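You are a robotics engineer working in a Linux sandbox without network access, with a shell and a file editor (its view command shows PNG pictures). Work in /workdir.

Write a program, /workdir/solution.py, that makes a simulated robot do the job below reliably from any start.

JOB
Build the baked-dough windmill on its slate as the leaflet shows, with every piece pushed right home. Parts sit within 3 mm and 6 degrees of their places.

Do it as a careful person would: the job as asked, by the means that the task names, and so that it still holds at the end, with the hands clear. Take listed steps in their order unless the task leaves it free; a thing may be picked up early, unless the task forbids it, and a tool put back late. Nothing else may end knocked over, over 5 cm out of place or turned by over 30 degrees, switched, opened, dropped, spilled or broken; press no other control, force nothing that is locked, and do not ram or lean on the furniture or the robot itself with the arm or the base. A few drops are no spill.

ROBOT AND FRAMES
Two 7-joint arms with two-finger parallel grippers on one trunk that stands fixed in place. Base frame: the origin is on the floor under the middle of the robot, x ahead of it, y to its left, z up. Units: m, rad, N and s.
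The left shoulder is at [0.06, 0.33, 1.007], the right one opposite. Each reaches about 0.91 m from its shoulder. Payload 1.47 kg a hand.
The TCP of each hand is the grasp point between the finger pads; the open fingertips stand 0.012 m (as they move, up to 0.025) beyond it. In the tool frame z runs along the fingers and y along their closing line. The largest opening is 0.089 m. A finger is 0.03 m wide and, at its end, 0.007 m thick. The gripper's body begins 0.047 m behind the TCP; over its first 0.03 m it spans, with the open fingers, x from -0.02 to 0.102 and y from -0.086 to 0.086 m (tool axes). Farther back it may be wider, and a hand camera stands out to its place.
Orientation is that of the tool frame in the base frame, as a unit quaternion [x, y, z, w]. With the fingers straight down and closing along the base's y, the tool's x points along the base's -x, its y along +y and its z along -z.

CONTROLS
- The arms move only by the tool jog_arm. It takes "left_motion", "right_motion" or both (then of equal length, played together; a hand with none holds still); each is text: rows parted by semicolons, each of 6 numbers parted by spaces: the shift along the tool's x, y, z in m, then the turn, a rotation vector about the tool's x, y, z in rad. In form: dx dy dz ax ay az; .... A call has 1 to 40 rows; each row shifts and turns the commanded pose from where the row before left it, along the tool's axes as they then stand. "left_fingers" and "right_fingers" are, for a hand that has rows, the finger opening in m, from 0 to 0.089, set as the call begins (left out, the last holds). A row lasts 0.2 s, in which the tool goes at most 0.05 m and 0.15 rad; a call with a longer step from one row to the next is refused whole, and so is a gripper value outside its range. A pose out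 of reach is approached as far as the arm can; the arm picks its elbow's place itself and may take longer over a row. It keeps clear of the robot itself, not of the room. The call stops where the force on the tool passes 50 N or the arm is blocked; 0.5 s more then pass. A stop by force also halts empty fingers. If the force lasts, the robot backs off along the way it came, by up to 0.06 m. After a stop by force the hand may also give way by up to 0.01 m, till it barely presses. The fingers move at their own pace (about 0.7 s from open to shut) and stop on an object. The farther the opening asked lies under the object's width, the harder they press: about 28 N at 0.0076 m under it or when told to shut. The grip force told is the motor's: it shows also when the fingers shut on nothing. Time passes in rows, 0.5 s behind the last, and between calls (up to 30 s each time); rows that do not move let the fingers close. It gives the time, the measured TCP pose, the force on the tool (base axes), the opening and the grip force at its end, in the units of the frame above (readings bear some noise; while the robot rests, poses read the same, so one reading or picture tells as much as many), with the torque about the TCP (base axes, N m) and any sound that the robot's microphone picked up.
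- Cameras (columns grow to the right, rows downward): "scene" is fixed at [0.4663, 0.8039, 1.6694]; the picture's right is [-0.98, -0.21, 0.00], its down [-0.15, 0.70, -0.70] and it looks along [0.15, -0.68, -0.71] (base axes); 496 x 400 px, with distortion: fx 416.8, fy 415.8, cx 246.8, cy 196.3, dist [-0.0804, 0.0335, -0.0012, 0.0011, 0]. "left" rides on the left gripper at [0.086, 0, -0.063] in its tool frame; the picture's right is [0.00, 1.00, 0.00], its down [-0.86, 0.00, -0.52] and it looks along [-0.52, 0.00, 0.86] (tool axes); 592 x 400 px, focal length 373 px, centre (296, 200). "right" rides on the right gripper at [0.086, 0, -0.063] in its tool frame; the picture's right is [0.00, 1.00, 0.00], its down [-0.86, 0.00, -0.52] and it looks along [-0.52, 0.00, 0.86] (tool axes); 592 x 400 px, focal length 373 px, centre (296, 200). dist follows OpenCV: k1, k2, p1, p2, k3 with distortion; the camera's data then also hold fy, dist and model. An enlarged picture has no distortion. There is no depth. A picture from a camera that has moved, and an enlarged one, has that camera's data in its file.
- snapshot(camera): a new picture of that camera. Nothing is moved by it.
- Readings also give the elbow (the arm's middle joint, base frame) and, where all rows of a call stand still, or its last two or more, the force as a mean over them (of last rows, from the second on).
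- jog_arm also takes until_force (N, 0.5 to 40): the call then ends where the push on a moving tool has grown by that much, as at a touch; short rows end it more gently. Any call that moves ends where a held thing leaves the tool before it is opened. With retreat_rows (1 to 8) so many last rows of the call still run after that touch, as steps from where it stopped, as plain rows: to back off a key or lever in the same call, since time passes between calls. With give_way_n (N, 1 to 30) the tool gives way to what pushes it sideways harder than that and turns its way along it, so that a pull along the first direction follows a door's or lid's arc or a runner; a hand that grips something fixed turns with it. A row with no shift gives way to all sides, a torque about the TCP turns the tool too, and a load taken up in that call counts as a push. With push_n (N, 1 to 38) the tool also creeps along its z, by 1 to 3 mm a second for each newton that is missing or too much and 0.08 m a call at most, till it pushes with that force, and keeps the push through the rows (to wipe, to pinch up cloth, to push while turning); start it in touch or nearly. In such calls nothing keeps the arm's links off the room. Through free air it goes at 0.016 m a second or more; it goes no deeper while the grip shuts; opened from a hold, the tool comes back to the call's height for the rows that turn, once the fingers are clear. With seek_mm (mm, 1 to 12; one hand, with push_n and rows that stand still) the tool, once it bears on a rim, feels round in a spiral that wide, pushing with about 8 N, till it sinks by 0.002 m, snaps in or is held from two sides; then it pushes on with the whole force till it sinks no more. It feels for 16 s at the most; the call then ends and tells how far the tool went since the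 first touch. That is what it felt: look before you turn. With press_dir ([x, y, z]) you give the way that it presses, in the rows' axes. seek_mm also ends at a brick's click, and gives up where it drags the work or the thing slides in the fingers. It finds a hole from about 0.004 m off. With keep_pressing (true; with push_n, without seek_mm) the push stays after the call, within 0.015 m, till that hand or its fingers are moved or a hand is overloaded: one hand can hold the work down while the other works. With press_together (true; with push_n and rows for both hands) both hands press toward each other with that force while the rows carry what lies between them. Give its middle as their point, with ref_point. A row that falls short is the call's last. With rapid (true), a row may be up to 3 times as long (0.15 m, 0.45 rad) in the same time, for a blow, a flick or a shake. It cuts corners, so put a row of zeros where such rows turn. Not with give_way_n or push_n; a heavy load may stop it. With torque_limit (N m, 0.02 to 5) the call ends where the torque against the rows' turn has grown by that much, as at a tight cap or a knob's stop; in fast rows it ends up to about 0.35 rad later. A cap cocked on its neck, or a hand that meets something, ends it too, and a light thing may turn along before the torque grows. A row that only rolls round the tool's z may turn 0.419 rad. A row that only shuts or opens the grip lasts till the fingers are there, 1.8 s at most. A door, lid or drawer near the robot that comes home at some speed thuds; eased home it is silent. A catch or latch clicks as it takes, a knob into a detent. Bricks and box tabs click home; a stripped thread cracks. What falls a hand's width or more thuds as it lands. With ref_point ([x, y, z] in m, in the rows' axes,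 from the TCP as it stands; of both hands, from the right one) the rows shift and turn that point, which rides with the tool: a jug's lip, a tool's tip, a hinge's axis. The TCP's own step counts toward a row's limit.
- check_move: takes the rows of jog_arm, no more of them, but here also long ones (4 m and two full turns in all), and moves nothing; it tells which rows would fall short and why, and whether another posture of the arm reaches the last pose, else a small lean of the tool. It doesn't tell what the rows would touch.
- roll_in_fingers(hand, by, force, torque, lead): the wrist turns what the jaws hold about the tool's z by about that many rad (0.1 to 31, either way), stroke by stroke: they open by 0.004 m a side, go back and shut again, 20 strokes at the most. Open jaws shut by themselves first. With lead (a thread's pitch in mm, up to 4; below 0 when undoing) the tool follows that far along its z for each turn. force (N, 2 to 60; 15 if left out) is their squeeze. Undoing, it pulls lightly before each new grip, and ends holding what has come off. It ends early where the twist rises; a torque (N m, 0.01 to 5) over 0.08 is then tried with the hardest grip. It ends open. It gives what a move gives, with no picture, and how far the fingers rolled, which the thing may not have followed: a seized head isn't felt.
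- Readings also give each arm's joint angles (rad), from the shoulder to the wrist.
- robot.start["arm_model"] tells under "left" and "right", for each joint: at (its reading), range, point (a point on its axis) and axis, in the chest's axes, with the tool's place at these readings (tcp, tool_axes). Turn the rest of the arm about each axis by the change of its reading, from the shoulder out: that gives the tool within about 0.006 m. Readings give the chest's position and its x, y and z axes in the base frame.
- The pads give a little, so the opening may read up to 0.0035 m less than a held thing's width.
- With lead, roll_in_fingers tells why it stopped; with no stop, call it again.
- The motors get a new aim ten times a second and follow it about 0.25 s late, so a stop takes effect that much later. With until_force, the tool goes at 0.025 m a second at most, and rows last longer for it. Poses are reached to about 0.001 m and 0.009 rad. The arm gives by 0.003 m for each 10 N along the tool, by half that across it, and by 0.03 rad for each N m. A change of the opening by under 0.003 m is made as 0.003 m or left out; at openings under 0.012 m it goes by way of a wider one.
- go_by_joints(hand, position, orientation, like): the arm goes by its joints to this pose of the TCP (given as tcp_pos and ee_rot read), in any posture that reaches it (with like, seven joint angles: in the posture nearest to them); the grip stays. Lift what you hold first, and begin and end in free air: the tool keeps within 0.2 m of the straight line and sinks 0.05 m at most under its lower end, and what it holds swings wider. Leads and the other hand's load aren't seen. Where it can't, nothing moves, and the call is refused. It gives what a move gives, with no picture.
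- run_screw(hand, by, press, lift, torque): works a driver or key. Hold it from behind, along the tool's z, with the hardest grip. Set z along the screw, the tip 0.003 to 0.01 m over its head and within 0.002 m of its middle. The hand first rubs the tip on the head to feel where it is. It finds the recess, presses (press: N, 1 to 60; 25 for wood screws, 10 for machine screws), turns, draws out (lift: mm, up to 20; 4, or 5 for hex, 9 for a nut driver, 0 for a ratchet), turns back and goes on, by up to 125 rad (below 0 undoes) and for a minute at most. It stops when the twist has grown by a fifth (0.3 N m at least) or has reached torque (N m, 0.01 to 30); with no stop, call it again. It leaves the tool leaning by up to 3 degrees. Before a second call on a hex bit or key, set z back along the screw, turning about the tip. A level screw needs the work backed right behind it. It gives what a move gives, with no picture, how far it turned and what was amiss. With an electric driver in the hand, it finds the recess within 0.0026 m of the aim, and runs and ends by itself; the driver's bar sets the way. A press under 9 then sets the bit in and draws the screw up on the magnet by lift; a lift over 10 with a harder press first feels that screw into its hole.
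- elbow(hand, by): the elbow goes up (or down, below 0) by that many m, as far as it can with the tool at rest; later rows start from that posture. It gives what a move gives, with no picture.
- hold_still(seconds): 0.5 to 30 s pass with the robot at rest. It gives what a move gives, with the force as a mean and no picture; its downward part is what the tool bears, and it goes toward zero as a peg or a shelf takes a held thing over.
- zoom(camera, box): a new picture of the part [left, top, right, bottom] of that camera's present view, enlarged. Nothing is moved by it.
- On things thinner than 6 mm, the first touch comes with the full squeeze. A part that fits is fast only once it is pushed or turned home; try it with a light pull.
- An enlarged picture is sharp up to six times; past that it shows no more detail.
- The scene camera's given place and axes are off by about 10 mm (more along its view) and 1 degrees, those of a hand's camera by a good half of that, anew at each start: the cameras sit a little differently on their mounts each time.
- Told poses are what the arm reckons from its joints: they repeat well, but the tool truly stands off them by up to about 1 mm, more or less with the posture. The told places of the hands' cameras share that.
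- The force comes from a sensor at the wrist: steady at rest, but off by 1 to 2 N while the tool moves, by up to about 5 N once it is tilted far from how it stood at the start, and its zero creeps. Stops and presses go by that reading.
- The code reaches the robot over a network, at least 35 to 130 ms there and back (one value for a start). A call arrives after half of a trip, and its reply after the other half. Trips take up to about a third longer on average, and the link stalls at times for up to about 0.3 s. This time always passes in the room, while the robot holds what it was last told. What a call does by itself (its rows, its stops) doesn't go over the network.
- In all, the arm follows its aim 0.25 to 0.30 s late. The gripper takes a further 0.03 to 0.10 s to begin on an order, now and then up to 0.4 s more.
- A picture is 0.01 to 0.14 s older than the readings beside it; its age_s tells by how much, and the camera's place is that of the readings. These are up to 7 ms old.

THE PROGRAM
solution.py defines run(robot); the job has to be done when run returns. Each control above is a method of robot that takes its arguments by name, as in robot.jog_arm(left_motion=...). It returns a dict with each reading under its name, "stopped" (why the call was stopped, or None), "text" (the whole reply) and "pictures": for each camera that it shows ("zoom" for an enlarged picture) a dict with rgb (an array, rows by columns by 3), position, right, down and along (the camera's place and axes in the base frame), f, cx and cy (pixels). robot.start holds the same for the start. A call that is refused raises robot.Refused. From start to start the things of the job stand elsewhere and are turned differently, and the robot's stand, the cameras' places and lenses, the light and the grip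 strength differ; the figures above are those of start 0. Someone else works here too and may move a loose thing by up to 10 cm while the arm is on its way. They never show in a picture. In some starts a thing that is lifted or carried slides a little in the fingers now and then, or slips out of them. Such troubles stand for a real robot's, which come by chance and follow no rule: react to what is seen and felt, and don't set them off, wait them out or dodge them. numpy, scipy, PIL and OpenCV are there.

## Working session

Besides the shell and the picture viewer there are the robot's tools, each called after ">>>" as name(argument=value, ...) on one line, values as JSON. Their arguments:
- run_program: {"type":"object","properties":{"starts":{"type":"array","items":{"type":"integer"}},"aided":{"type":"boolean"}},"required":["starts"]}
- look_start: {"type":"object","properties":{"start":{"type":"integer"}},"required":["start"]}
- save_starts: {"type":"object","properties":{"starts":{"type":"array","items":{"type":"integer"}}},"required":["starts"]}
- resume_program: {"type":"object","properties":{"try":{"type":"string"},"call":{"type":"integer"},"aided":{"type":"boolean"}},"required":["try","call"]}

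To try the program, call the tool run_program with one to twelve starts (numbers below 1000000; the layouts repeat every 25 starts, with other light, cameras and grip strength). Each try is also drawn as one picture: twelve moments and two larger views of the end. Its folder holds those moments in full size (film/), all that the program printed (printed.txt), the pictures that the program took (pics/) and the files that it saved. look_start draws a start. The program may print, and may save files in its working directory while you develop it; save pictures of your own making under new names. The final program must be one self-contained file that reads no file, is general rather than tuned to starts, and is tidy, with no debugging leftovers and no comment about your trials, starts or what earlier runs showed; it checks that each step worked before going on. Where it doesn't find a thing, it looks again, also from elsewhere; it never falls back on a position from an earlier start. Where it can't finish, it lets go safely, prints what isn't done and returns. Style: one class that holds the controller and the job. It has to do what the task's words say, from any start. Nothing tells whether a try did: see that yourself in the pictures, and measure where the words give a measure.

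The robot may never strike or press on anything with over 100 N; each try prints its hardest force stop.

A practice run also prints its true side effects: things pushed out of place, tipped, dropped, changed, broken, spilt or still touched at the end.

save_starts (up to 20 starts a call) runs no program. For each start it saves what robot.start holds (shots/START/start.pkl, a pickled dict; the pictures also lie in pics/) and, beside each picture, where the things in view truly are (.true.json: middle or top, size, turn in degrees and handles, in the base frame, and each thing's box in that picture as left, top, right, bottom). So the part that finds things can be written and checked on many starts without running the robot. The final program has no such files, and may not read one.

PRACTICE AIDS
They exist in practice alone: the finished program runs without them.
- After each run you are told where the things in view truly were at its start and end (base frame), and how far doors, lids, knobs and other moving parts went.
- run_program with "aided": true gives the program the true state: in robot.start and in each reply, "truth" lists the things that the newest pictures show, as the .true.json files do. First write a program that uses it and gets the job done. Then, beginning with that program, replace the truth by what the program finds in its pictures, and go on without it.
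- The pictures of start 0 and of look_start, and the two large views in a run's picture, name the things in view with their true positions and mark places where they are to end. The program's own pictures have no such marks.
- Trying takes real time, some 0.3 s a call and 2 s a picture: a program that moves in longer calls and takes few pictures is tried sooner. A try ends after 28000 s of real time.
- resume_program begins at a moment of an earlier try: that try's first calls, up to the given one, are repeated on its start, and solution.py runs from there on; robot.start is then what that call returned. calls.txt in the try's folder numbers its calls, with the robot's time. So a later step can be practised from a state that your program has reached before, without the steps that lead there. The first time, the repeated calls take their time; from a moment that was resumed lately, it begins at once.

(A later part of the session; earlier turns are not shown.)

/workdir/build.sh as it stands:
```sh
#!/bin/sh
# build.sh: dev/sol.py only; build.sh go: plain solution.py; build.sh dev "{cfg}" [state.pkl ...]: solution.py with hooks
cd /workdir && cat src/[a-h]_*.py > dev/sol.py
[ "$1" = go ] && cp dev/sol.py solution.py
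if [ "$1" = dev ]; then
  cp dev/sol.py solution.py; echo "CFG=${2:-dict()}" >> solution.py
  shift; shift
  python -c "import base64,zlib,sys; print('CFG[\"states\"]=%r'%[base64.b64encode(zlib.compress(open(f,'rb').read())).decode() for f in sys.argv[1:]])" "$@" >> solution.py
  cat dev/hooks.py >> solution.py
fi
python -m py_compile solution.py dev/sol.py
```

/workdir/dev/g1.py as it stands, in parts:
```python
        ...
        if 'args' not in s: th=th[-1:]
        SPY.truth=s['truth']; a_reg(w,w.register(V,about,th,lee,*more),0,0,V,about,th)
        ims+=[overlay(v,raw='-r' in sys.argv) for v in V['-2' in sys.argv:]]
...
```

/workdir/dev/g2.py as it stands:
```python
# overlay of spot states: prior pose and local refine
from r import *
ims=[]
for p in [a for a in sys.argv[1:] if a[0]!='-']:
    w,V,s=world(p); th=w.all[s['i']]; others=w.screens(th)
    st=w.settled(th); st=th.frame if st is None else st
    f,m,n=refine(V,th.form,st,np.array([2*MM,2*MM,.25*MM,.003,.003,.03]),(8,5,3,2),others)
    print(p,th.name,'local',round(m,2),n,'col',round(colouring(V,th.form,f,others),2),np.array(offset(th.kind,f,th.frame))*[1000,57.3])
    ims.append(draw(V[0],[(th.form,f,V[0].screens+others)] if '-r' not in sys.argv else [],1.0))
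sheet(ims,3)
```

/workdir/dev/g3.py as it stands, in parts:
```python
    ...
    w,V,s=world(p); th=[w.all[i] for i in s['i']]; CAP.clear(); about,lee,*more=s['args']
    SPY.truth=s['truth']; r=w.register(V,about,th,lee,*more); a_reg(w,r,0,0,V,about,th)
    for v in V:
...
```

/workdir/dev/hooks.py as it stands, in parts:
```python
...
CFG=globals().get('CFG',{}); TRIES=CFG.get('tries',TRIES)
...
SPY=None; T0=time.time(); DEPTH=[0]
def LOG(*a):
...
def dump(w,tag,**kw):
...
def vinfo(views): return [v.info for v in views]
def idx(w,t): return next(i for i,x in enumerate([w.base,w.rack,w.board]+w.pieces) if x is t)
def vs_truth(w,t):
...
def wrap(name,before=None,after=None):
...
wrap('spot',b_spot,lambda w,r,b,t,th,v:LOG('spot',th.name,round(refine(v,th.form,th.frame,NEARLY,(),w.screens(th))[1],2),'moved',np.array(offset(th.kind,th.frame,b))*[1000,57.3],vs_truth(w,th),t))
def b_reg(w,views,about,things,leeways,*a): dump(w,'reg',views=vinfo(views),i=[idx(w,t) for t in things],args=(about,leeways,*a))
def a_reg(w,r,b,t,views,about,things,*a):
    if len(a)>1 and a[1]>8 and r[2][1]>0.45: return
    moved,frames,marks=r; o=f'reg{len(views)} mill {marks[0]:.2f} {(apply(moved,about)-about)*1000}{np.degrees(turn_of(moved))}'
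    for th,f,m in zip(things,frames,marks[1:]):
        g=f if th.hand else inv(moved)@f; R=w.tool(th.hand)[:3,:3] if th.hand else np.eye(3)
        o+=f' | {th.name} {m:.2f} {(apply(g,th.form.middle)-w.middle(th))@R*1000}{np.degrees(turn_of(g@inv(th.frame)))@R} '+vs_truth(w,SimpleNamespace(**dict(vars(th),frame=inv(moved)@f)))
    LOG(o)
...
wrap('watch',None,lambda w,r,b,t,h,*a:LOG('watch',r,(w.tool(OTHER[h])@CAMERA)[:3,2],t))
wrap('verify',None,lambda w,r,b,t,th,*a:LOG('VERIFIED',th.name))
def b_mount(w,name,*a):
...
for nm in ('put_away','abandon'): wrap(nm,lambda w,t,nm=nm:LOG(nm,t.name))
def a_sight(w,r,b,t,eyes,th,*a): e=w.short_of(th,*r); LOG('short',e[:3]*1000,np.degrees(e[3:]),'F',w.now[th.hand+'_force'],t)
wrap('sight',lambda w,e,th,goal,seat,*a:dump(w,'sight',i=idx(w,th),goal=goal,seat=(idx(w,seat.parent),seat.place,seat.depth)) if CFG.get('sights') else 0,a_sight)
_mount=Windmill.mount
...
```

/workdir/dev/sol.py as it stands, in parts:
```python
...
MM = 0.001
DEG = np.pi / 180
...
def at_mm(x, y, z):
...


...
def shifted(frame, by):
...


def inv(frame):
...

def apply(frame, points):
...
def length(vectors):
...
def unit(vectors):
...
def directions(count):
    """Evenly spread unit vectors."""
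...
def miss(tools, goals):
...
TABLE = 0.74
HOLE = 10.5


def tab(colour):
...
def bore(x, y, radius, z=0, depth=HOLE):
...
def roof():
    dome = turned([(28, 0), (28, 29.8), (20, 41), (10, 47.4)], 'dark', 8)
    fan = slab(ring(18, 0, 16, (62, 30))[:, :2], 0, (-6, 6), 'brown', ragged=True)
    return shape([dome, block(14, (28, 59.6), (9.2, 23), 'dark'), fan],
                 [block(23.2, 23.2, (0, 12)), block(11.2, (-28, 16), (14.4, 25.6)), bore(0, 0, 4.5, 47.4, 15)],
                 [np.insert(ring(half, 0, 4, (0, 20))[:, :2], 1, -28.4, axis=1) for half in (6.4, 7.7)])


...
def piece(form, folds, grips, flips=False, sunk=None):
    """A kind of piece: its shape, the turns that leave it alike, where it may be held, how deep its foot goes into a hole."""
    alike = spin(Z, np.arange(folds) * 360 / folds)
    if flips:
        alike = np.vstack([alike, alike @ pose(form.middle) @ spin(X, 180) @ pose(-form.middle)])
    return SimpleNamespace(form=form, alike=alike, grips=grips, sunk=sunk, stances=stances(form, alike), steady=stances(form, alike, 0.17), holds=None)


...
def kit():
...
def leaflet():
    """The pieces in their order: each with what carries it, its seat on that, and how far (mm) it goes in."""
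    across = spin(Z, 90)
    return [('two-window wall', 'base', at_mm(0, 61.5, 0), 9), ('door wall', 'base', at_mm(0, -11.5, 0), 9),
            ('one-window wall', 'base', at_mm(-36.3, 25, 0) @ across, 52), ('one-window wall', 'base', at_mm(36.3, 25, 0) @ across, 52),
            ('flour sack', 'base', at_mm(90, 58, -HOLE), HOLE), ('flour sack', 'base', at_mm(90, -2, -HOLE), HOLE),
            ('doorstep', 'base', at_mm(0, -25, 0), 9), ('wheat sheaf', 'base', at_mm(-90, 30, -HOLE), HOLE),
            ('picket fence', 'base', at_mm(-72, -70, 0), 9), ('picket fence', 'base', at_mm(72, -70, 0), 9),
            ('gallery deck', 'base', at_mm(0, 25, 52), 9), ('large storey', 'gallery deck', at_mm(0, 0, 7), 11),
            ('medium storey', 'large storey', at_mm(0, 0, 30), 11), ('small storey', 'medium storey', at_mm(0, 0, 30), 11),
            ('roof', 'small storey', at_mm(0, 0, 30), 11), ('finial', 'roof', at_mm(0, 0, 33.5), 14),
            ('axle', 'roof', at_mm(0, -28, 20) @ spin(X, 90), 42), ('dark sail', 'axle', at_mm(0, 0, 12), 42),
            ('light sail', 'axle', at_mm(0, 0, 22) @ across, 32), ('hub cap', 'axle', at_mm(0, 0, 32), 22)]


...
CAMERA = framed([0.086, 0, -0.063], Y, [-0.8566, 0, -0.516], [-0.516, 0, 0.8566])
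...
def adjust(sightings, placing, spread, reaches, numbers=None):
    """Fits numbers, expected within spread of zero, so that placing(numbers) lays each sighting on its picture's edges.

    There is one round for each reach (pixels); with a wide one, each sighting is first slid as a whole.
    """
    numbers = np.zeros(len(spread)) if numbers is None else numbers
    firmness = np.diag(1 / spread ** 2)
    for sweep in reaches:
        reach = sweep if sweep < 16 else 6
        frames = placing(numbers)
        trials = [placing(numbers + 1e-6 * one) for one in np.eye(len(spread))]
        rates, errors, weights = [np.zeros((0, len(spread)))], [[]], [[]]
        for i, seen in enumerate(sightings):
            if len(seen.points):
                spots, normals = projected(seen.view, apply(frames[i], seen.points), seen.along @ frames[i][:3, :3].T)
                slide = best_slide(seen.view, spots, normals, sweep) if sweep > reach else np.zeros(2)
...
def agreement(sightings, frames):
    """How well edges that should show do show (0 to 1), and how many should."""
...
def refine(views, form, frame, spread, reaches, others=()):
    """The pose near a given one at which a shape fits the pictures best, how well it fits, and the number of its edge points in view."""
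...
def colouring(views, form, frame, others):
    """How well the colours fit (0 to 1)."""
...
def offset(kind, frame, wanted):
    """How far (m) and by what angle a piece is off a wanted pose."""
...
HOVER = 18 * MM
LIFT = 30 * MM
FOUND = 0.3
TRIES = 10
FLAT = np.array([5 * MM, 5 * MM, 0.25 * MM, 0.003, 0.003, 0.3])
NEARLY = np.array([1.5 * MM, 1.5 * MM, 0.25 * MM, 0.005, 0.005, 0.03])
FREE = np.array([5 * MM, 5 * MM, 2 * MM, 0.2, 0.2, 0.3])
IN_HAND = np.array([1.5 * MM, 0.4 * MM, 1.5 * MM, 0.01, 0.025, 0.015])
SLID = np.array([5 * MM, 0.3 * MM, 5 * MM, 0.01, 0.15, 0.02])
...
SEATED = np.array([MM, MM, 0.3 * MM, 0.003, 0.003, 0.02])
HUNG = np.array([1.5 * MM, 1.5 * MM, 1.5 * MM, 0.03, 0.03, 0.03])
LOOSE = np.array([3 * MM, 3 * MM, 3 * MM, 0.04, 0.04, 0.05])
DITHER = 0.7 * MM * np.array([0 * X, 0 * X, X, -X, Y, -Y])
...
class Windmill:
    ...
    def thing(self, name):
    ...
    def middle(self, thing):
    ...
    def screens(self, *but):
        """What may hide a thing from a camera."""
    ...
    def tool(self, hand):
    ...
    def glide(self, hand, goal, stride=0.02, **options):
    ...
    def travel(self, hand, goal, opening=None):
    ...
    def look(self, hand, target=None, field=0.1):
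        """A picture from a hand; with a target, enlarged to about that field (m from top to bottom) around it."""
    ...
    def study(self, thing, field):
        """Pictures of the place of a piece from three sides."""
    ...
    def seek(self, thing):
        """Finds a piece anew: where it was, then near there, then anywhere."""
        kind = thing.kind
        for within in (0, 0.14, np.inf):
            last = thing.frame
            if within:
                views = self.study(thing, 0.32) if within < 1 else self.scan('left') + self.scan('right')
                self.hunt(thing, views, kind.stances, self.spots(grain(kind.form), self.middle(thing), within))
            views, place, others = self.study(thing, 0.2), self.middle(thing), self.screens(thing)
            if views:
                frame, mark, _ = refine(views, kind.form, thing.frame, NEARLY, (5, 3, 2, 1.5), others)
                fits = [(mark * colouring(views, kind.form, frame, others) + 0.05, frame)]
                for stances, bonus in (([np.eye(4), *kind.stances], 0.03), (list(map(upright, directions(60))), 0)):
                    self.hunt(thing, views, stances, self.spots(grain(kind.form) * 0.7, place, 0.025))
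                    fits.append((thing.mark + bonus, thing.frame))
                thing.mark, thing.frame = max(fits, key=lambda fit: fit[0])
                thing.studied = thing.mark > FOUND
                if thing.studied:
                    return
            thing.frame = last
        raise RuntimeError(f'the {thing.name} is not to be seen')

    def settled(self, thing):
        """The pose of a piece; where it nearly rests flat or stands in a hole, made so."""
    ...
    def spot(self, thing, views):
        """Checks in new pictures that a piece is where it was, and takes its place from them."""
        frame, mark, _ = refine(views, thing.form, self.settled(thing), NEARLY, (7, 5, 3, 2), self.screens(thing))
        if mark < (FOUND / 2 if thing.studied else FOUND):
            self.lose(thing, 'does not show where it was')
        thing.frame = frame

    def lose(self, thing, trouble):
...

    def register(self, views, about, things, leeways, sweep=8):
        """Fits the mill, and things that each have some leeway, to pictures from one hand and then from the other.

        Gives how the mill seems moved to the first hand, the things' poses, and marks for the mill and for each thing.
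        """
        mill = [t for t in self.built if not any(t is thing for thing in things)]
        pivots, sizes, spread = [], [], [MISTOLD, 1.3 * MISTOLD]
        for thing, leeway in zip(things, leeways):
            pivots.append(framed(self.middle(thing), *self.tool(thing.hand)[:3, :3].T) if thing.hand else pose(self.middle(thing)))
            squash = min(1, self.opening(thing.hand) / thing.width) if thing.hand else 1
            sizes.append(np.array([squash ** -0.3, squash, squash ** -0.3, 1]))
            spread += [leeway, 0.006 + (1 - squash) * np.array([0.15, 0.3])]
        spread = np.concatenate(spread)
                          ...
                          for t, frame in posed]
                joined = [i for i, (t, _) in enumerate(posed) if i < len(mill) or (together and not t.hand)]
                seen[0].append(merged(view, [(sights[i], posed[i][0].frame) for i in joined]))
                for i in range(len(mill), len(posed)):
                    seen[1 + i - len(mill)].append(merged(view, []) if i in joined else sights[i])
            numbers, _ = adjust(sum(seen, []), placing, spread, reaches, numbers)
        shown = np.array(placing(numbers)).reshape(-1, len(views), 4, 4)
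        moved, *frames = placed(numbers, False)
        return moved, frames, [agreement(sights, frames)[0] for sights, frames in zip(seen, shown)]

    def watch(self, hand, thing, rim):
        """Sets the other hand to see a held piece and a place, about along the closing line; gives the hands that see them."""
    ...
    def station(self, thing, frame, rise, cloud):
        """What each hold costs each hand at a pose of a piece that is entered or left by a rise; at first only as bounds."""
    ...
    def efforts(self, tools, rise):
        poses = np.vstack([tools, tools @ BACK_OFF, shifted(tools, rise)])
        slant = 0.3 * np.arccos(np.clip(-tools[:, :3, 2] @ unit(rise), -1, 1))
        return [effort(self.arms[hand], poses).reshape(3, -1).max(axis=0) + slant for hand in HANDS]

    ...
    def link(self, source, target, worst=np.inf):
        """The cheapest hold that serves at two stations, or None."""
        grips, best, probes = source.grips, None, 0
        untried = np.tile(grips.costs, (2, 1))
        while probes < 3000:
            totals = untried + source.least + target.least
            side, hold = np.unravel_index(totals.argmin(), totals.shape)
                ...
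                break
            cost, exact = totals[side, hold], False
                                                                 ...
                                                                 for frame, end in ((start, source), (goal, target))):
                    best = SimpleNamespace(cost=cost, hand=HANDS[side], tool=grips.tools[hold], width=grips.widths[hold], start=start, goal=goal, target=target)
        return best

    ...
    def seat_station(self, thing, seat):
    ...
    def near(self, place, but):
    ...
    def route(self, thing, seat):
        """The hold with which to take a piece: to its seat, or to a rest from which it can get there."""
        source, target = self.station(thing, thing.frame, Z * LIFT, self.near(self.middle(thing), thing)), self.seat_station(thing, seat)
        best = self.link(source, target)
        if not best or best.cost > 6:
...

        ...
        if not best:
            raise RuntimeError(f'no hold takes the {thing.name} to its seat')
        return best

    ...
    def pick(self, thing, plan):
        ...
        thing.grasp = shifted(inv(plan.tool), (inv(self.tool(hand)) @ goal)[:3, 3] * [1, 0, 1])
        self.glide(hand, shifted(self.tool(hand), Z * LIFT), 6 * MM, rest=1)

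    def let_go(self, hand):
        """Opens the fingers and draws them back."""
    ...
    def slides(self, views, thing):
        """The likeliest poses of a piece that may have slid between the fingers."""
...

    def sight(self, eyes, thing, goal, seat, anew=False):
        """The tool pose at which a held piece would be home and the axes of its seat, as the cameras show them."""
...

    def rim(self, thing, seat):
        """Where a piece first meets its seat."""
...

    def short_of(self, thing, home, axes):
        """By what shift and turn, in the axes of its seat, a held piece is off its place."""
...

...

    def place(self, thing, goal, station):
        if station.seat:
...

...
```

```bash
cd /workdir && awk '/MOUNT axle/{f=1} f' runs/022_start1/log.txt | grep -v "free  " | head -24 | cut -c1-5,13-230; ls runs/022_start1/s04[5-9]*reg.pkl | head
```

```text
 402  ==== MOUNT axle real 2719
 402   route axle right final 3.12 w 18 z src [-0.0, 0.0, -1.0] dst [-0.0, 1.0, 0.0] [0.6s]
 407    spot axle 0.72 moved [0.4 0.5]  [0.0s]
 412   picked None o 0.017 F 11.8 [0.3s]
 415    watch ['right', 'left'] [ 0.2 -0.6 -0.8] [0.5s]
 417     reg2 mill 0.63 [-2.1 -1.   3.2][-0.3  0.1 -0.5] | axle 0.70 [ 1.6  0.1 -2.4][ 0.1 -0.6 -0.4]  | roof 0.68 [ 0.5  0.1 -0. ][ 0.  -0.1  0.3] err [-2.7  0.4 -1.2] y-89.4/-91 t0.1/0
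 417     reg2 mill 0.60 [0.6 0.1 1.9][-0.   0.4 -0.3] | axle 0.73 [ 1.2 -0.3 -1.8][0.9 3.1 0.1]  | roof 0.32 [-0.5  1.3 -0.1][ 0. -0.  2.] err [-3.7  1.6 -1.3] y-87.7/-91 t0.0/0
 417    short [ 1.7 -3.6 60.2] [ 0.3 -0.1 -0. ] F [-0.4, 0.7, -1.8] [0.8s]
 420     reg2 mill 0.61 [-2.  -1.6  3.1][-0.1  0.  -0.5] | axle 0.72 [ 0.1 -0.1 -0. ][ 0.  -0.3 -0. ]  | roof 0.32 [-0.8  1.9 -0. ][0.  0.  1.7] err [-4.   2.1 -1.2] y-88.1/-91 t0.0/0
 420    short [-1.   0.4 47.3] [ 0.3 -0.3  0.2] F [-0.7, 0.7, -1.9] [0.4s]
 423     reg2 mill 0.62 [-1.6 -1.   3. ][-0.2  0.1 -0.5] | axle 0.70 [-0.4 -0.   0.5][ 0.1 -0.1 -0.2]  | roof 0.33 [-0.9  1.6 -0.1][0.  0.  0.9] err [-4.1  1.9 -1.2] y-88.9/-91 t0.0/0
 423    short [ 1.   0.5 47.8] [-0.   0.3 -0.2] F [-0.6, 0.9, -1.7] [0.5s]
 426     reg2 mill 0.59 [-1.5 -1.4  2.5][-0.1  0.2 -0.7] | axle 0.70 [-0.5  0.3  0.2][ 0.1 -0.1 -0.1]  | roof 0.37 [-2.   2.3 -0.3][-0.  -0.1 -0.1] err [-5.2  2.5 -1.4] y-89.9/-91 t0.1/0
 426    short [ 2.2  1.5 47. ] [ 0.1  0.1 -0.1] F [-0.8, 0.6, -1.7] [0.5s]
 430     reg2 mill 0.55 [-0.8 -2.1  3.5][-0.   0.3 -0.2] | axle 0.69 [ 0.9  0.  -0.4][-0.  -0.2 -0. ]  | roof 0.43 [-1.4  1.7 -0.2][-0.  -0.1  0.2] err [-6.6  2.  -1.4] y-89.6/-90 t0.1/1
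 430    short [-0.9 -1.2 40.1] [ 0.2 -0.5 -0.1] F [-1.4, 1.0, -1.8] [0.5s]
 433     reg2 mill 0.48 [-1.1 -1.2  3.6][-0.4  0.1 -0.1] | axle 0.73 [-0.1  0.2  0.1][ 0.   0.1 -0.1]  | roof 0.31 [-1.3  1.6 -0.1][-0.  -0.   1.4] err [-6.4  1.9 -1.3] y-88.3/-90 t0.0/0
 433     reg2 mill 0.48 [ 0.  -0.1  3.2][-0.5  0.2  0. ] | axle 0.43 [ 1.2 -0.2 -0.5][ 0.1  3.6 -0. ]  | roof 0.32 [ 0.2  1.8 -0.1][-0.  -0.   1.7] err [-5.   2.1 -1.3] y-88.0/-90 t0.0/0
 433    short [-4.3 -1.1 53.2] [ 0.  -0.2 -0.4] F [-0.6, 0.6, -1.6] [0.9s]
 436     reg2 mill 0.47 [-1.2 -2.2  2. ][ 0.   0.2 -0.3] | axle 0.71 [ 0.  -0.   0.4][ 0.   0.1 -0. ]  | roof 0.30 [-1.2  1.4 -0.1][0.  0.  1.5] err [-6.3  1.7 -1.3] y-88.2/-90 t0.0/0
 436    short [-1.   1.4 48.2] [ 0.1 -0.1  0.7] F [-0.6, 1.1, -1.7] [0.5s]
 439     reg2 mill 0.44 [-0.8 -2.2  2.3][-0.1  0.3 -0.2] | axle 0.70 [-0.3 -0.1  0.4][ 0.  -0.2 -0. ]  | roof 0.29 [-1.   1.4 -0.1][0.  0.  1.8] err [-6.2  1.7 -1.3] y-87.9/-90 t0.0/0
 439    !! sight the axle or its seat does not look as it should
 439   !! insert the axle or its seat does not look as it should
runs/022_start1/s0458_reg.pkl
runs/022_start1/s0477_reg.pkl
runs/022_start1/s0480_reg.pkl
runs/022_start1/s0499_reg.pkl
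```

```bash
cd /workdir && python dev/g1.py runs/022_start1/s0420_reg.pkl | cut -c1-250; python -c "
import cv2; im=cv2.imread('dev/v.png'); cv2.imwrite('dev/v.png',cv2.resize(im,None,fx=.8,fy=.8,interpolation=cv2.INTER_AREA))"
```

```text
reg2 mill 0.61 [-2.  -1.6  3.1][-0.1  0.  -0.5] | axle 0.72 [ 0.1 -0.1 -0. ][ 0.  -0.3 -0. ]  | roof 0.32 [-0.8  1.9 -0. ][0.  0.  1.7] err [-4.   2.1 -1.2] y-88.1/-91 t0.0/0
```

View /workdir/dev/v.png

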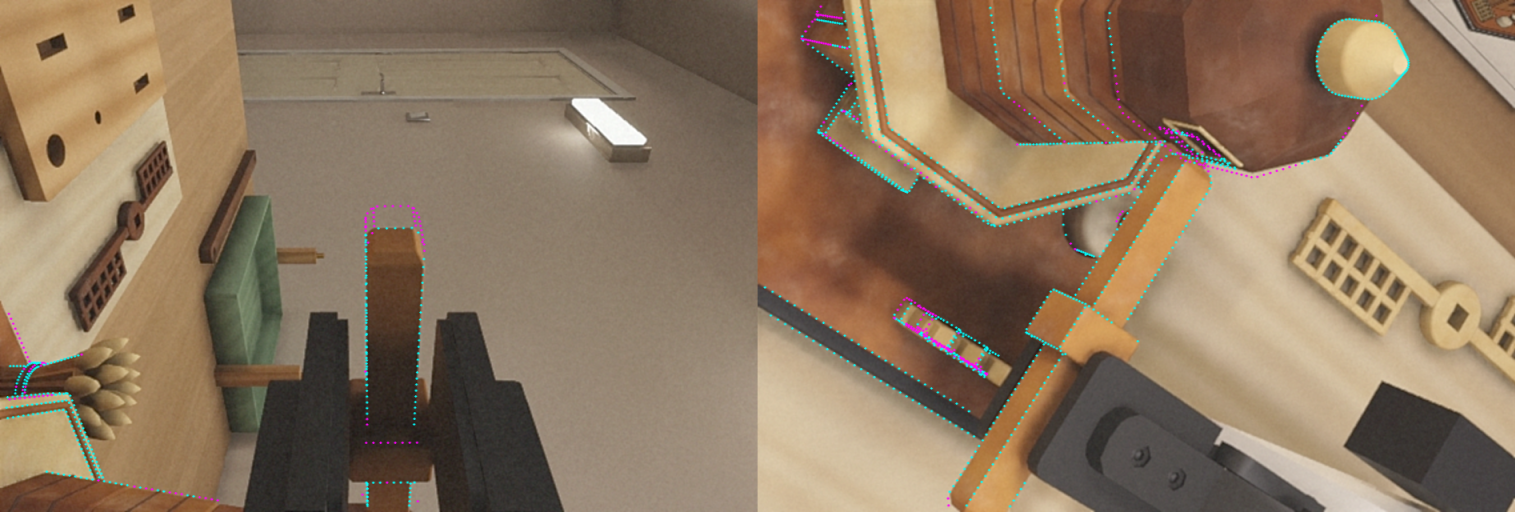

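```bash
cd /workdir
grep -B3 -A3 "REFUSED" runs/022_start105/log.txt | cut -c1-330 | head -12; grep -B2 -A6 "spot the light sail" runs/022_start103/log.txt | cut -c1-200; python dev/g2.py $(ls runs/022_start103/s05[5-9]*_spot.pkl runs/022_start103/s06*_spot.pkl| head -1) runs/022_start103/s0256_spot.pkl runs/022_start105/s0193_spot.pkl; grep "left the tool" runs/022_start*/log.txt | cut -c1-100
```

```text
 531  1285s   !! insert the hub cap or its seat does not look as it should
 531  1285s   put_away hub cap
 533  1294s      TEXT ['heard: thud, thud']
 534  1294s      REFUSED go_by_joints it found no way there; nothing moved
 534  1294s      put_away hub cap
 538  1310s        STOP  [ 502.6 -131.5  780.7] F [0.0, 0.4, 0.1] M [-0.05, 0.0, -0.03]
 538  1310s        let go hub cap [0.0, 0.4, 0.1] by force [ 500.6 -129.4  755.2]
 593  1567s  ==== MOUNT light sail real 3617
 593  1567s   route light sail right final 4.3 w 32 z src [0.35, -0.35, -0.87] dst [0.87, -0.35, -0.35] [0.5s]
 598  1588s    !! spot the light sail does not show where it was
 598  1588s   !! pick the light sail does not show where it was
 598  1588s   seek light sail
 605  1614s    hunt light sail 0.6 [ 829.2 -274.9  757.7]  [0.4s]
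 605  1614s    hunt light sail 0.47 [ 829.6 -274.6  758.8]  [0.5s]
 605  1614s   route light sail right final 4.82 w 32 z src [0.41, 0.26, -0.88] dst [0.87, -0.35, 0.35] [0.1s]
 608  1630s    spot light sail 0.56 moved [2.1 2. ]  [0.0s]
runs/022_start103/s0560_spot.pkl dark sail local 0.67 200 col 1 [0.2 0.4]
runs/022_start103/s0256_spot.pkl wheat sheaf local 0.0 0 col 0.71 [0.3 0.4]
runs/022_start105/s0193_spot.pkl wheat sheaf local 0.0 0 col 0.82 [0.4 0.2]
runs/022_start103/log.txt: 396  1060s     STOP stopped in row 39 (right hand): the held thing left t
runs/022_start103/log.txt: 423  1142s     STOP stopped in row 13 (right hand): the held thing left t
runs/022_start103/log.txt: 552  1485s    STOP stopped in row 7 (left hand): the held thing left the 
```

View /workdir/dev/v.png

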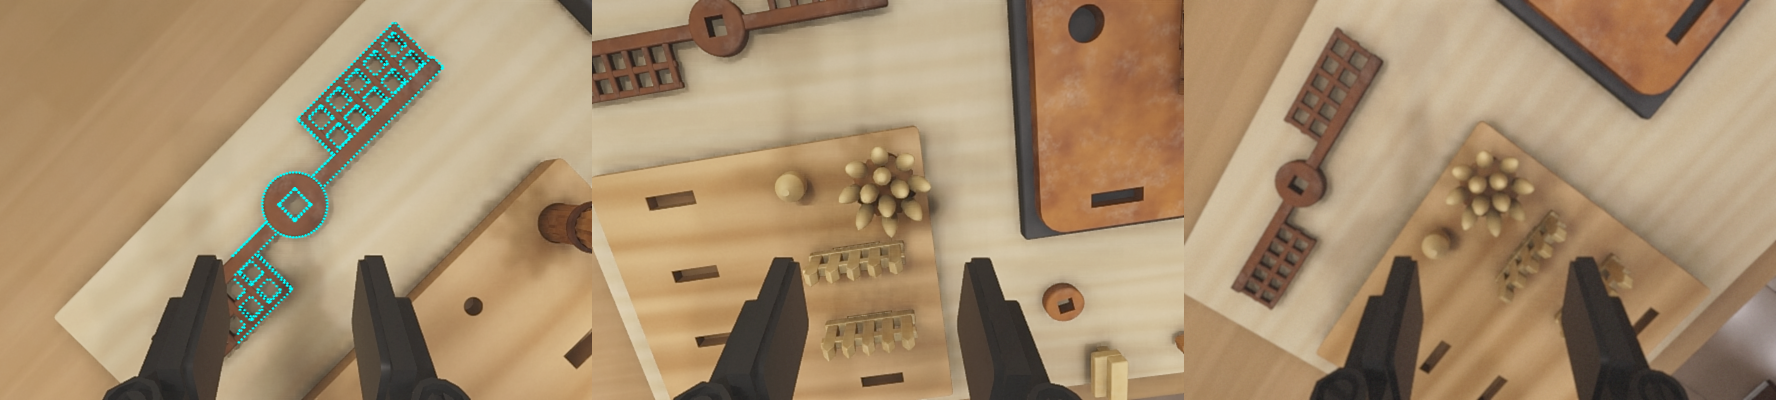

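```bash
cd /workdir && cp -r src src_022 && python - <<'EOF'
import re
p='src/g_main.py'; s=open(p).read()
def rep(a,b,cnt=1):
    global s
    assert s.count(a)==cnt,(a,s.count(a)); s=s.replace(a,b)
def between(a,b,new):
    global s
    i=s.index(a); j=s.index(b,i); s=s[:i]+new+s[j:]
rep("IN_HAND = np.array([1.5 * MM, 0.4 * MM, 1.5 * MM, 0.01, 0.025, 0.015])","IN_HAND = np.array([1.5 * MM, 0.4 * MM, 1.5 * MM, 0.008, 0.012, 0.015])")
rep("LOOSE = np.array([3 * MM, 3 * MM, 3 * MM, 0.04, 0.04, 0.05])","LOOSE = np.array([3 * MM, 3 * MM, 3 * MM, 0.015, 0.015, 0.03])")
# register
rep("def register(self, views, about, things, leeways, sweep=8):","def register(self, views, about, things, leeways, sweep, numbers=None):")
rep("""        Gives how the mill seems moved to the first hand, the things' poses, and marks for the mill and for each thing.
""","""        Gives how the mill seems moved to the first hand, the things' poses, marks for the mill and for each thing, and
        the fitted numbers, from which a later fit may go on.
""")
rep("""        numbers = np.zeros(len(spread))
        for reaches, together in (((28, 6), True), ((sweep, 6, 4), False), ((3, 2, 2), False)):
""","""        rounds = [((sweep, 6, 4), False), ((3, 2, 2), False)]
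        if numbers is None:
            numbers, rounds = np.zeros(len(spread)), [((28, 6), True), *rounds]
        for reaches, together in rounds:
""")
rep("""        return moved, frames, [agreement(sights, frames)[0] for sights, frames in zip(seen, shown)]
""","""        return SimpleNamespace(moved=moved, frames=frames, marks=[agreement(*pair)[0] for pair in zip(seen, shown)], numbers=numbers, start=things[0].frame)
""")
# spot
rep("""        frame, mark, _ = refine(views, thing.form, self.settled(thing), NEARLY, (7, 5, 3, 2), self.screens(thing))
        if mark < (FOUND / 2 if thing.studied else FOUND):
            self.lose(thing, 'does not show where it was')
        thing.frame = frame
""","""        frame, mark, count = refine(views, thing.form, self.settled(thing), NEARLY, (7, 5, 3, 2), self.screens(thing))
        if mark > FOUND:
            thing.frame = frame
        elif count > 30 and (mark < FOUND / 2 or not thing.studied):
            self.lose(thing, 'does not show where it was')
""")
# seek priors
rep("""                fits = [(mark * colouring(views, kind.form, frame, others) + 0.05, frame)]
                for stances, bonus in (([np.eye(4), *kind.stances], 0.03), (list(map(upright, directions(60))), 0)):
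""","""                fits = [(mark * colouring(views, kind.form, frame, others) + 0.08, frame)]
                for stances, bonus in (([np.eye(4)], 0.06), (kind.stances, 0.03), (list(map(upright, directions(60))), 0)):
""")
# own camera faces the seat
rep("""        slant = 0.3 * np.arccos(np.clip(-tools[:, :3, 2] @ unit(rise), -1, 1))
""","""        slant = 0.3 * np.arccos(np.clip(-tools[:, :3, 2] @ unit(rise), -1, 1)) + 3 * np.maximum((tools @ CAMERA)[:, :3, 2] @ unit(rise) + 0.2, 0)
""")
rep("""width=grips.widths[hold], start=start, goal=goal, target=target)""","""width=grips.widths[hold],
                                           start=start, rise=source.rise, goal=goal, target=target)""")
rep("""        source, target = self.station(thing, thing.frame, Z * LIFT, self.near(self.middle(thing), thing)), self.seat_station(thing, seat)
""","""        ideal = seat.parent.frame @ seat.place
        off = apply(inv(ideal), self.middle(thing)) - thing.form.middle
        rise = ideal[:3, 2] * (seat.depth + HOVER - off[2]) if length(off[:2]) < 6 * MM and abs(off[2]) < seat.depth else Z * LIFT
        source, target = self.station(thing, thing.frame, rise, self.near(self.middle(thing), thing)), self.seat_station(thing, seat)
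""")
rep("""            raise RuntimeError(f'no hold takes the {thing.name} to its seat')
""","""            self.lose(thing, 'offers no hold that takes it to its seat')
""")
rep("self.glide(hand, shifted(self.tool(hand), Z * LIFT), 6 * MM, rest=1)","self.glide(hand, shifted(self.tool(hand), plan.rise), 6 * MM, rest=1)")
between("    def sight(self","    def rim(self",'''    def sight(self, eyes, thing, goal, seat, last=None, engaged=False):
        """Fits a held piece and its seat to new pictures, going on from the last fit if that still serves; None if they do not show.

        The fit tells the tool pose at which the piece would be home, and the axes of its seat.
        """
        parent, hand, held, rim = seat.parent, thing.hand, thing.frame, self.rim(thing, seat)
        views = [self.look(eye, (rim + self.middle(thing)) / 2, 0.12) for eye in eyes]
        things, leeways = [thing], [IN_HAND]
        if parent is not self.base:
            things, leeways = [thing, parent], [IN_HAND, SEATED if parent.frame[2, 2] > 0.5 else HUNG]
        fits = [self.register(views, rim, things, leeways, 8, last.numbers)] if last else []
        if not engaged and (not last or max(np.subtract(last.marks, fits[0].marks)) > 0.1):
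            for thing.frame in [held, *self.slides(views, thing)]:
                fits += [self.register(views, rim, things, leeways, sweep) for sweep in (8, 28)]
        fit = max(fits, key=lambda fit: sum(fit.marks) + (0.08 if fit.start is held else 0))
        thing.frame, thing.grasp = fit.start, inv(self.tool(hand)) @ fit.start
        found = (fit.moved @ parent.frame if parent is self.base else fit.frames[1]) @ seat.place
        fit.home = shifted(fit.moved @ goal, (found - fit.moved @ parent.frame @ seat.place)[:3, 3]) @ inv(fit.frames[0]) @ self.tool(hand)
        fit.axes = found[:3, :3]
        return fit if min(fit.marks) > FOUND else None

''')
between("    def short_of(self","    def place(self",'''    def short_of(self, thing, fit):
        """By what shift and turn, in the axes of its seat, a held piece is off its place."""
        return (miss((fit.home @ thing.grasp)[None], thing.frame[None])[0].reshape(2, 3) @ fit.axes).ravel()

    def line_up(self, eyes, thing, goal, seat, aside):
        """Brings a held piece just before its seat, aimed a little to one side; gives the last fit."""
        fit, level = None, goal[2, 2] ** 2 < 0.5
        for _ in range(4):
            fit = self.sight(eyes, thing, goal, seat, fit)
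            if not fit:
                self.base.mark = 0
                raise RuntimeError(f'the {thing.name} or its seat does not look as it should')
            fit.home = shifted(fit.home, aside)
            error = self.short_of(thing, fit)
            self.glide(thing.hand, shifted(fit.home, fit.axes[:, 2] * (seat.depth + 6 * MM)), 6 * MM)
            if length(error[:2]) < (0.8 if level else 1.5) * MM and length(error[3:]) < 0.02:
                break
        return fit

    def lower_in(self, thing, seat, fit):
        """Presses a piece down into its seat; tells whether it may be let go.

        The grip narrows a socket, so a piece that has one only comes down the last of the way as the fingers open.
        """
        self.glide(thing.hand, shifted(fit.home, fit.axes[:, 2] * -3 * MM), 2 * MM, until_force=7 if seat.parent is self.base else 4)
        return self.short_of(thing, fit)[2] < (seat.depth + MM if thing.form.holes else 3 * MM)

    def slide_in(self, eyes, thing, goal, seat, fit):
        """Pushes a piece level into its seat; tells whether it is home.

        The tower tips under a push that is too light to be felt on the move, so the hand goes by stages and feels and looks between them.
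        """
        hand, axis = thing.hand, fit.axes[:, 2]
        calm = self.felt(hand)
        for stage, height in enumerate(np.linspace(seat.depth - 4.5 * MM, 2.5 * MM, int(seat.depth / 0.01) + 1)):
            if not self.glide(hand, shifted(fit.home, axis * height), 2 * MM, until_force=4):
                return False
            push = (self.felt(hand) - calm) @ axis / TIPPING
            if stage == 0 or push > 0.5:
                seen = self.sight(eyes, thing, goal, seat, fit, engaged=True)
                if push + ((self.short_of(thing, seen)[2] - height) / (4 * MM) if seen else push / 2) > 1:
                    return False
        self.glide(hand, shifted(fit.home, axis * -0.7 * MM), MM, until_force=4)
        return True

    def felt(self, hand):
        self.now = self.robot.hold_still(seconds=1)
        return np.array(self.now[hand + '_force'])

    def insert(self, thing, goal, seat):
        """Brings a held piece before its seat, lines it up by both cameras and pushes it home.

        A level one is aimed a little high, as an axle lifts easily; one on the tower toward its axis, so that the play does not add up.
        """
        hand, ideal = thing.hand, seat.parent.frame @ seat.place
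        level, lean = ideal[2, 2] < 0.5, (apply(self.base.frame, TOWER) - ideal[:3, 3]) * [1, 1, 0]
        bias = Z * 0.3 * MM if level else np.clip(0.6 * lean, -0.6 * MM, 0.6 * MM) * (length(lean) < 0.01)
        self.travel(hand, shifted(goal, ideal[:3, 2] * (seat.depth + HOVER)) @ inv(thing.grasp))
        eyes = self.watch(hand, thing, self.rim(thing, seat))
        for count, aside in enumerate(DITHER):
            fit = self.line_up(eyes, thing, goal, seat, ideal[:3, :3] @ aside if count else bias)
            if self.slide_in(eyes, thing, goal, seat, fit) if level else self.lower_in(thing, seat, fit):
                self.let_go(hand)
                thing.frame = ideal
                return self.verify(thing, eyes)
            self.glide(hand, shifted(self.tool(hand), fit.axes[:, 2] * (seat.depth + 10 * MM - self.short_of(thing, fit)[2])), 3 * MM)
        raise RuntimeError(f'the {thing.name} does not go in')

    def sits(self, thing, views):
        """Whether pictures show a piece where it should be on the mill, and the pose that they show."""
        fit = max((self.register(views, self.middle(thing), [thing], [LOOSE], sweep) for sweep in (8, 28)), key=lambda fit: sum(fit.marks))
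        frame, thing.mark = inv(fit.moved) @ fit.frames[0], fit.marks[1]
        shift, angle = offset(thing.kind, frame, thing.frame)
        return thing.mark > FOUND and shift < 2.5 * MM and angle < 4 * DEG + 1.5 * MM / thing.form.radius, frame

    def verify(self, thing, eyes):
        """Checks that a piece that was let go sits right, if need be from more sides, and notes where it is within its play."""
        good, frame = self.sits(thing, [self.look(eye, self.middle(thing), field) for eye in eyes for field in (0.12, 1)])
        if not good:
            views = self.study(thing, 0.15)
            good, frame = self.sits(thing, views) if views else (good, frame)
        if not good:
            thing.frame = frame
            raise RuntimeError(f'the {thing.name} does not sit right')
        thing.frame = shifted(thing.frame, (apply(frame, thing.form.middle) - self.middle(thing)) * [1, 1, 0])

''')
rep("TRIES = 10\n","TRIES = 10\nTIPPING = 0.9\n")
open(p,'w').write(s)
p='src/c_parts.py'; s=open(p).read()
rep("HOLE = 10.5\n","HOLE = 10.5\nTOWER = np.array([0, 25, 0]) * MM\n")
rep("at_mm(0, 0, 33.5), 14)","at_mm(0, 0, 34.6), 14)")
rep("(10, 47.4)], 'dark', 8)","(10, 48)], 'dark', 8)"); rep("bore(0, 0, 4.5, 47.4, 15)","bore(0, 0, 4.5, 48, 15)")
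rep("steady=stances(form, alike, 0.17)","steady=stances(form, alike, 0.2)")
open(p,'w').write(s)
p='dev/hooks.py'; s=open(p).read()
rep("def b_reg(w,views,about,things,leeways,*a): dump(w,'reg',views=vinfo(views),i=[idx(w,t) for t in things],args=(about,leeways,*a))",
    "LAST=[0]\ndef b_reg(w,views,about,things,leeways,*a):\n    if LAST[0]!=SPY.n: LAST[0]=SPY.n; dump(w,'reg',views=vinfo(views),i=[idx(w,t) for t in things],args=(about,leeways,*a))")
rep("    if len(a)>1 and a[1]>8 and r[2][1]>0.45: return\n    moved,frames,marks=r; o=f'reg{len(views)} mill","    moved,frames,marks=r.moved,r.frames,r.marks; o=f'reg{len(views)}/{a[1] if len(a)==2 else \"t\"} mill")
rep("def a_sight(w,r,b,t,eyes,th,*a): e=w.short_of(th,*r); LOG('short',e[:3]*1000,np.degrees(e[3:]),'F',w.now[th.hand+'_force'],t)",
    "def a_sight(w,r,b,t,eyes,th,*a,**k):\n    if not r: return LOG('short NONE')\n    e=w.short_of(th,r); LOG('short',e[:3]*1000,np.degrees(e[3:]),np.array(r.marks)*10,'home',(r.home@th.grasp)[:3,3]*1000,t)\nwrap('felt',None,lambda w,r,b,t,h:LOG('felt',r.tolist(),w.tool(h)[:3,3]*1000))\nwrap('slide_in',None,lambda w,r,b,t,*a:LOG('slide_in',r))")
rep("wrap('sight',lambda w,e,th,goal,seat,*a:dump(w,'sight',i=idx(w,th),goal=goal,seat=(idx(w,seat.parent),seat.place,seat.depth)) if CFG.get('sights') else 0,a_sight)","wrap('sight',None,a_sight)")
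rep("lambda w,r,b,t,th,*a:LOG('VERIFIED',th.name))","lambda w,r,b,t,th,*a:LOG('VERIFIED',th.name,vs_truth(w,th),'local',apply(inv(w.base.frame),w.middle(th))*1000))")
open(p,'w').write(s)
EOF
sed -i 's/r\[1\]\[0\]/r.frames[0]/; s/w.register(V,about,th,lee,\*more)/w.register(V,about,th,lee,*(more or [8]))/' dev/g3.py; sed -i 's/a_reg(w,w.register(V,about,th,lee,\*more),0,0,V,about,th)/more=more or [8]; a_reg(w,w.register(V,about,th,lee,*more),0,0,V,about,th,lee,*more)/' dev/g1.py; sed -i 's/a_reg(w,r,0,0,V,about,th)/a_reg(w,r,0,0,V,about,th,lee,8)/' dev/g3.py
./build.sh; cat dev/fake.py; python - <<'EOF'
import sys; sys.path.insert(0,'/workdir/dev')
from sol import *
for n,k in kit().items(): print(n,len(k.stances),len(k.steady),[s[2,:3].round(2).tolist() for s in k.steady])
EOF
```

```text
# kinematic fake robot + perception stubs for planner tests
import sys,pickle,time,json; sys.path.insert(0,'dev')
from sol import *
np.set_printoptions(precision=2,suppress=True,linewidth=200)
class Fake:
    class Refused(Exception): pass
    def __init__(s,st):
        s.start=pickle.load(open(f'shots/{st}/start.pkl','rb')); s.now=dict(s.start); s.arms={h:arm_model(s.start,h) for h in HANDS}; s.rows=0
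    def put(s,h,q):
        T=forward(s.arms[h],q)[0][0]; s.now=dict(s.now); s.now.update({h+'_tcp_pos':T[:3,3].tolist(),h+'_ee_rot':Rotation.from_matrix(T[:3,:3]).as_quat().tolist(),h+'_joint angles':q[0].tolist(),'stopped':None}); return s.now
    def go_by_joints(s,hand,position,orientation,like): s.rows+=15; return s.put(hand,np.array([like]))
    def jog_arm(s,**k):
        h='left' if 'left_motion' in k else 'right'; q=np.array([s.now[h+'_joint angles']]); T=forward(s.arms[h],q)[0][0]
        for r in k[h+'_motion'].split(';'):
            r=np.array(r.split(),float); assert length(r[:3])<=.05 and length(r[3:])<=.15,r; T=T@pose(r[:3],r[3:]); s.rows+=1
            for _ in range(2): q=follow(s.arms[h],q,T[None])
        s.rows+=2.5; s.put(h,q)
        if h+'_fingers' in k:
            o=k[h+'_fingers']; d=s.now[h+'_opening']-o; s.now[h+'_finger_force']=7 if 0.0035<d<0.0055 else 0; s.now[h+'_opening']=o+(.0026 if s.now[h+'_finger_force'] else 0)
        return s.now
    def snapshot(s,camera): return {'pictures':{camera:s.start['pictures'][camera]}}
    def zoom(s,camera,box): return {'pictures':{'zoom':s.start['pictures'][camera]}}
base 2 2 [[0.0, 0.0, 1.0], [0.0, 0.0, -1.0]]
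rack 4 2 [[0.0, 0.0, 1.0], [0.0, 0.0, -1.0]]
two-window wall 4 1 [[0.0, 1.0, 0.0]]
door wall 4 1 [[-0.0, 1.0, 0.0]]
one-window wall 5 1 [[0.0, 1.0, 0.0]]
flour sack 3 2 [[0.0, 0.0, 1.0], [0.0, 0.0, -1.0]]
doorstep 13 6 [[-0.0, 1.0, 0.0], [0.0, 0.72, 0.69], [-0.0, 0.59, -0.81], [0.0, 0.0, 1.0], [0.0, 0.0, -1.0], [-0.0, -1.0, 0.0]]
wheat sheaf 3 1 [[0.0, 0.0, -1.0]]
picket fence 6 1 [[-0.0, 1.0, -0.01]]
gallery deck 4 2 [[0.0, 0.0, 1.0], [0.0, 0.0, -1.0]]
large storey 6 4 [[0.99, 0.0, -0.13], [0.7, 0.7, -0.13], [0.0, 0.0, 1.0], [0.0, 0.0, -1.0]]
medium storey 6 4 [[0.99, 0.0, -0.13], [0.7, 0.7, -0.13], [0.0, 0.0, 1.0], [0.0, 0.0, -1.0]]
small storey 6 5 [[0.99, -0.0, -0.13], [0.7, 0.7, -0.13], [0.61, -0.0, -0.79], [0.0, 0.0, 1.0], [0.0, 0.0, -1.0]]
roof 15 4 [[0.95, -0.31, 0.0], [0.0, 1.0, 0.0], [0.0, 0.0, 1.0], [-0.95, -0.31, 0.0]]
finial 3 0 []
axle 2 1 [[1.0, 0.0, 0.0]]
dark sail 4 2 [[0.0, 0.0, 1.0], [0.0, 0.0, -1.0]]
light sail 4 2 [[0.0, 0.0, 1.0], [0.0, 0.0, -1.0]]
hub cap 6 1 [[0.0, 0.0, 1.0]]
```

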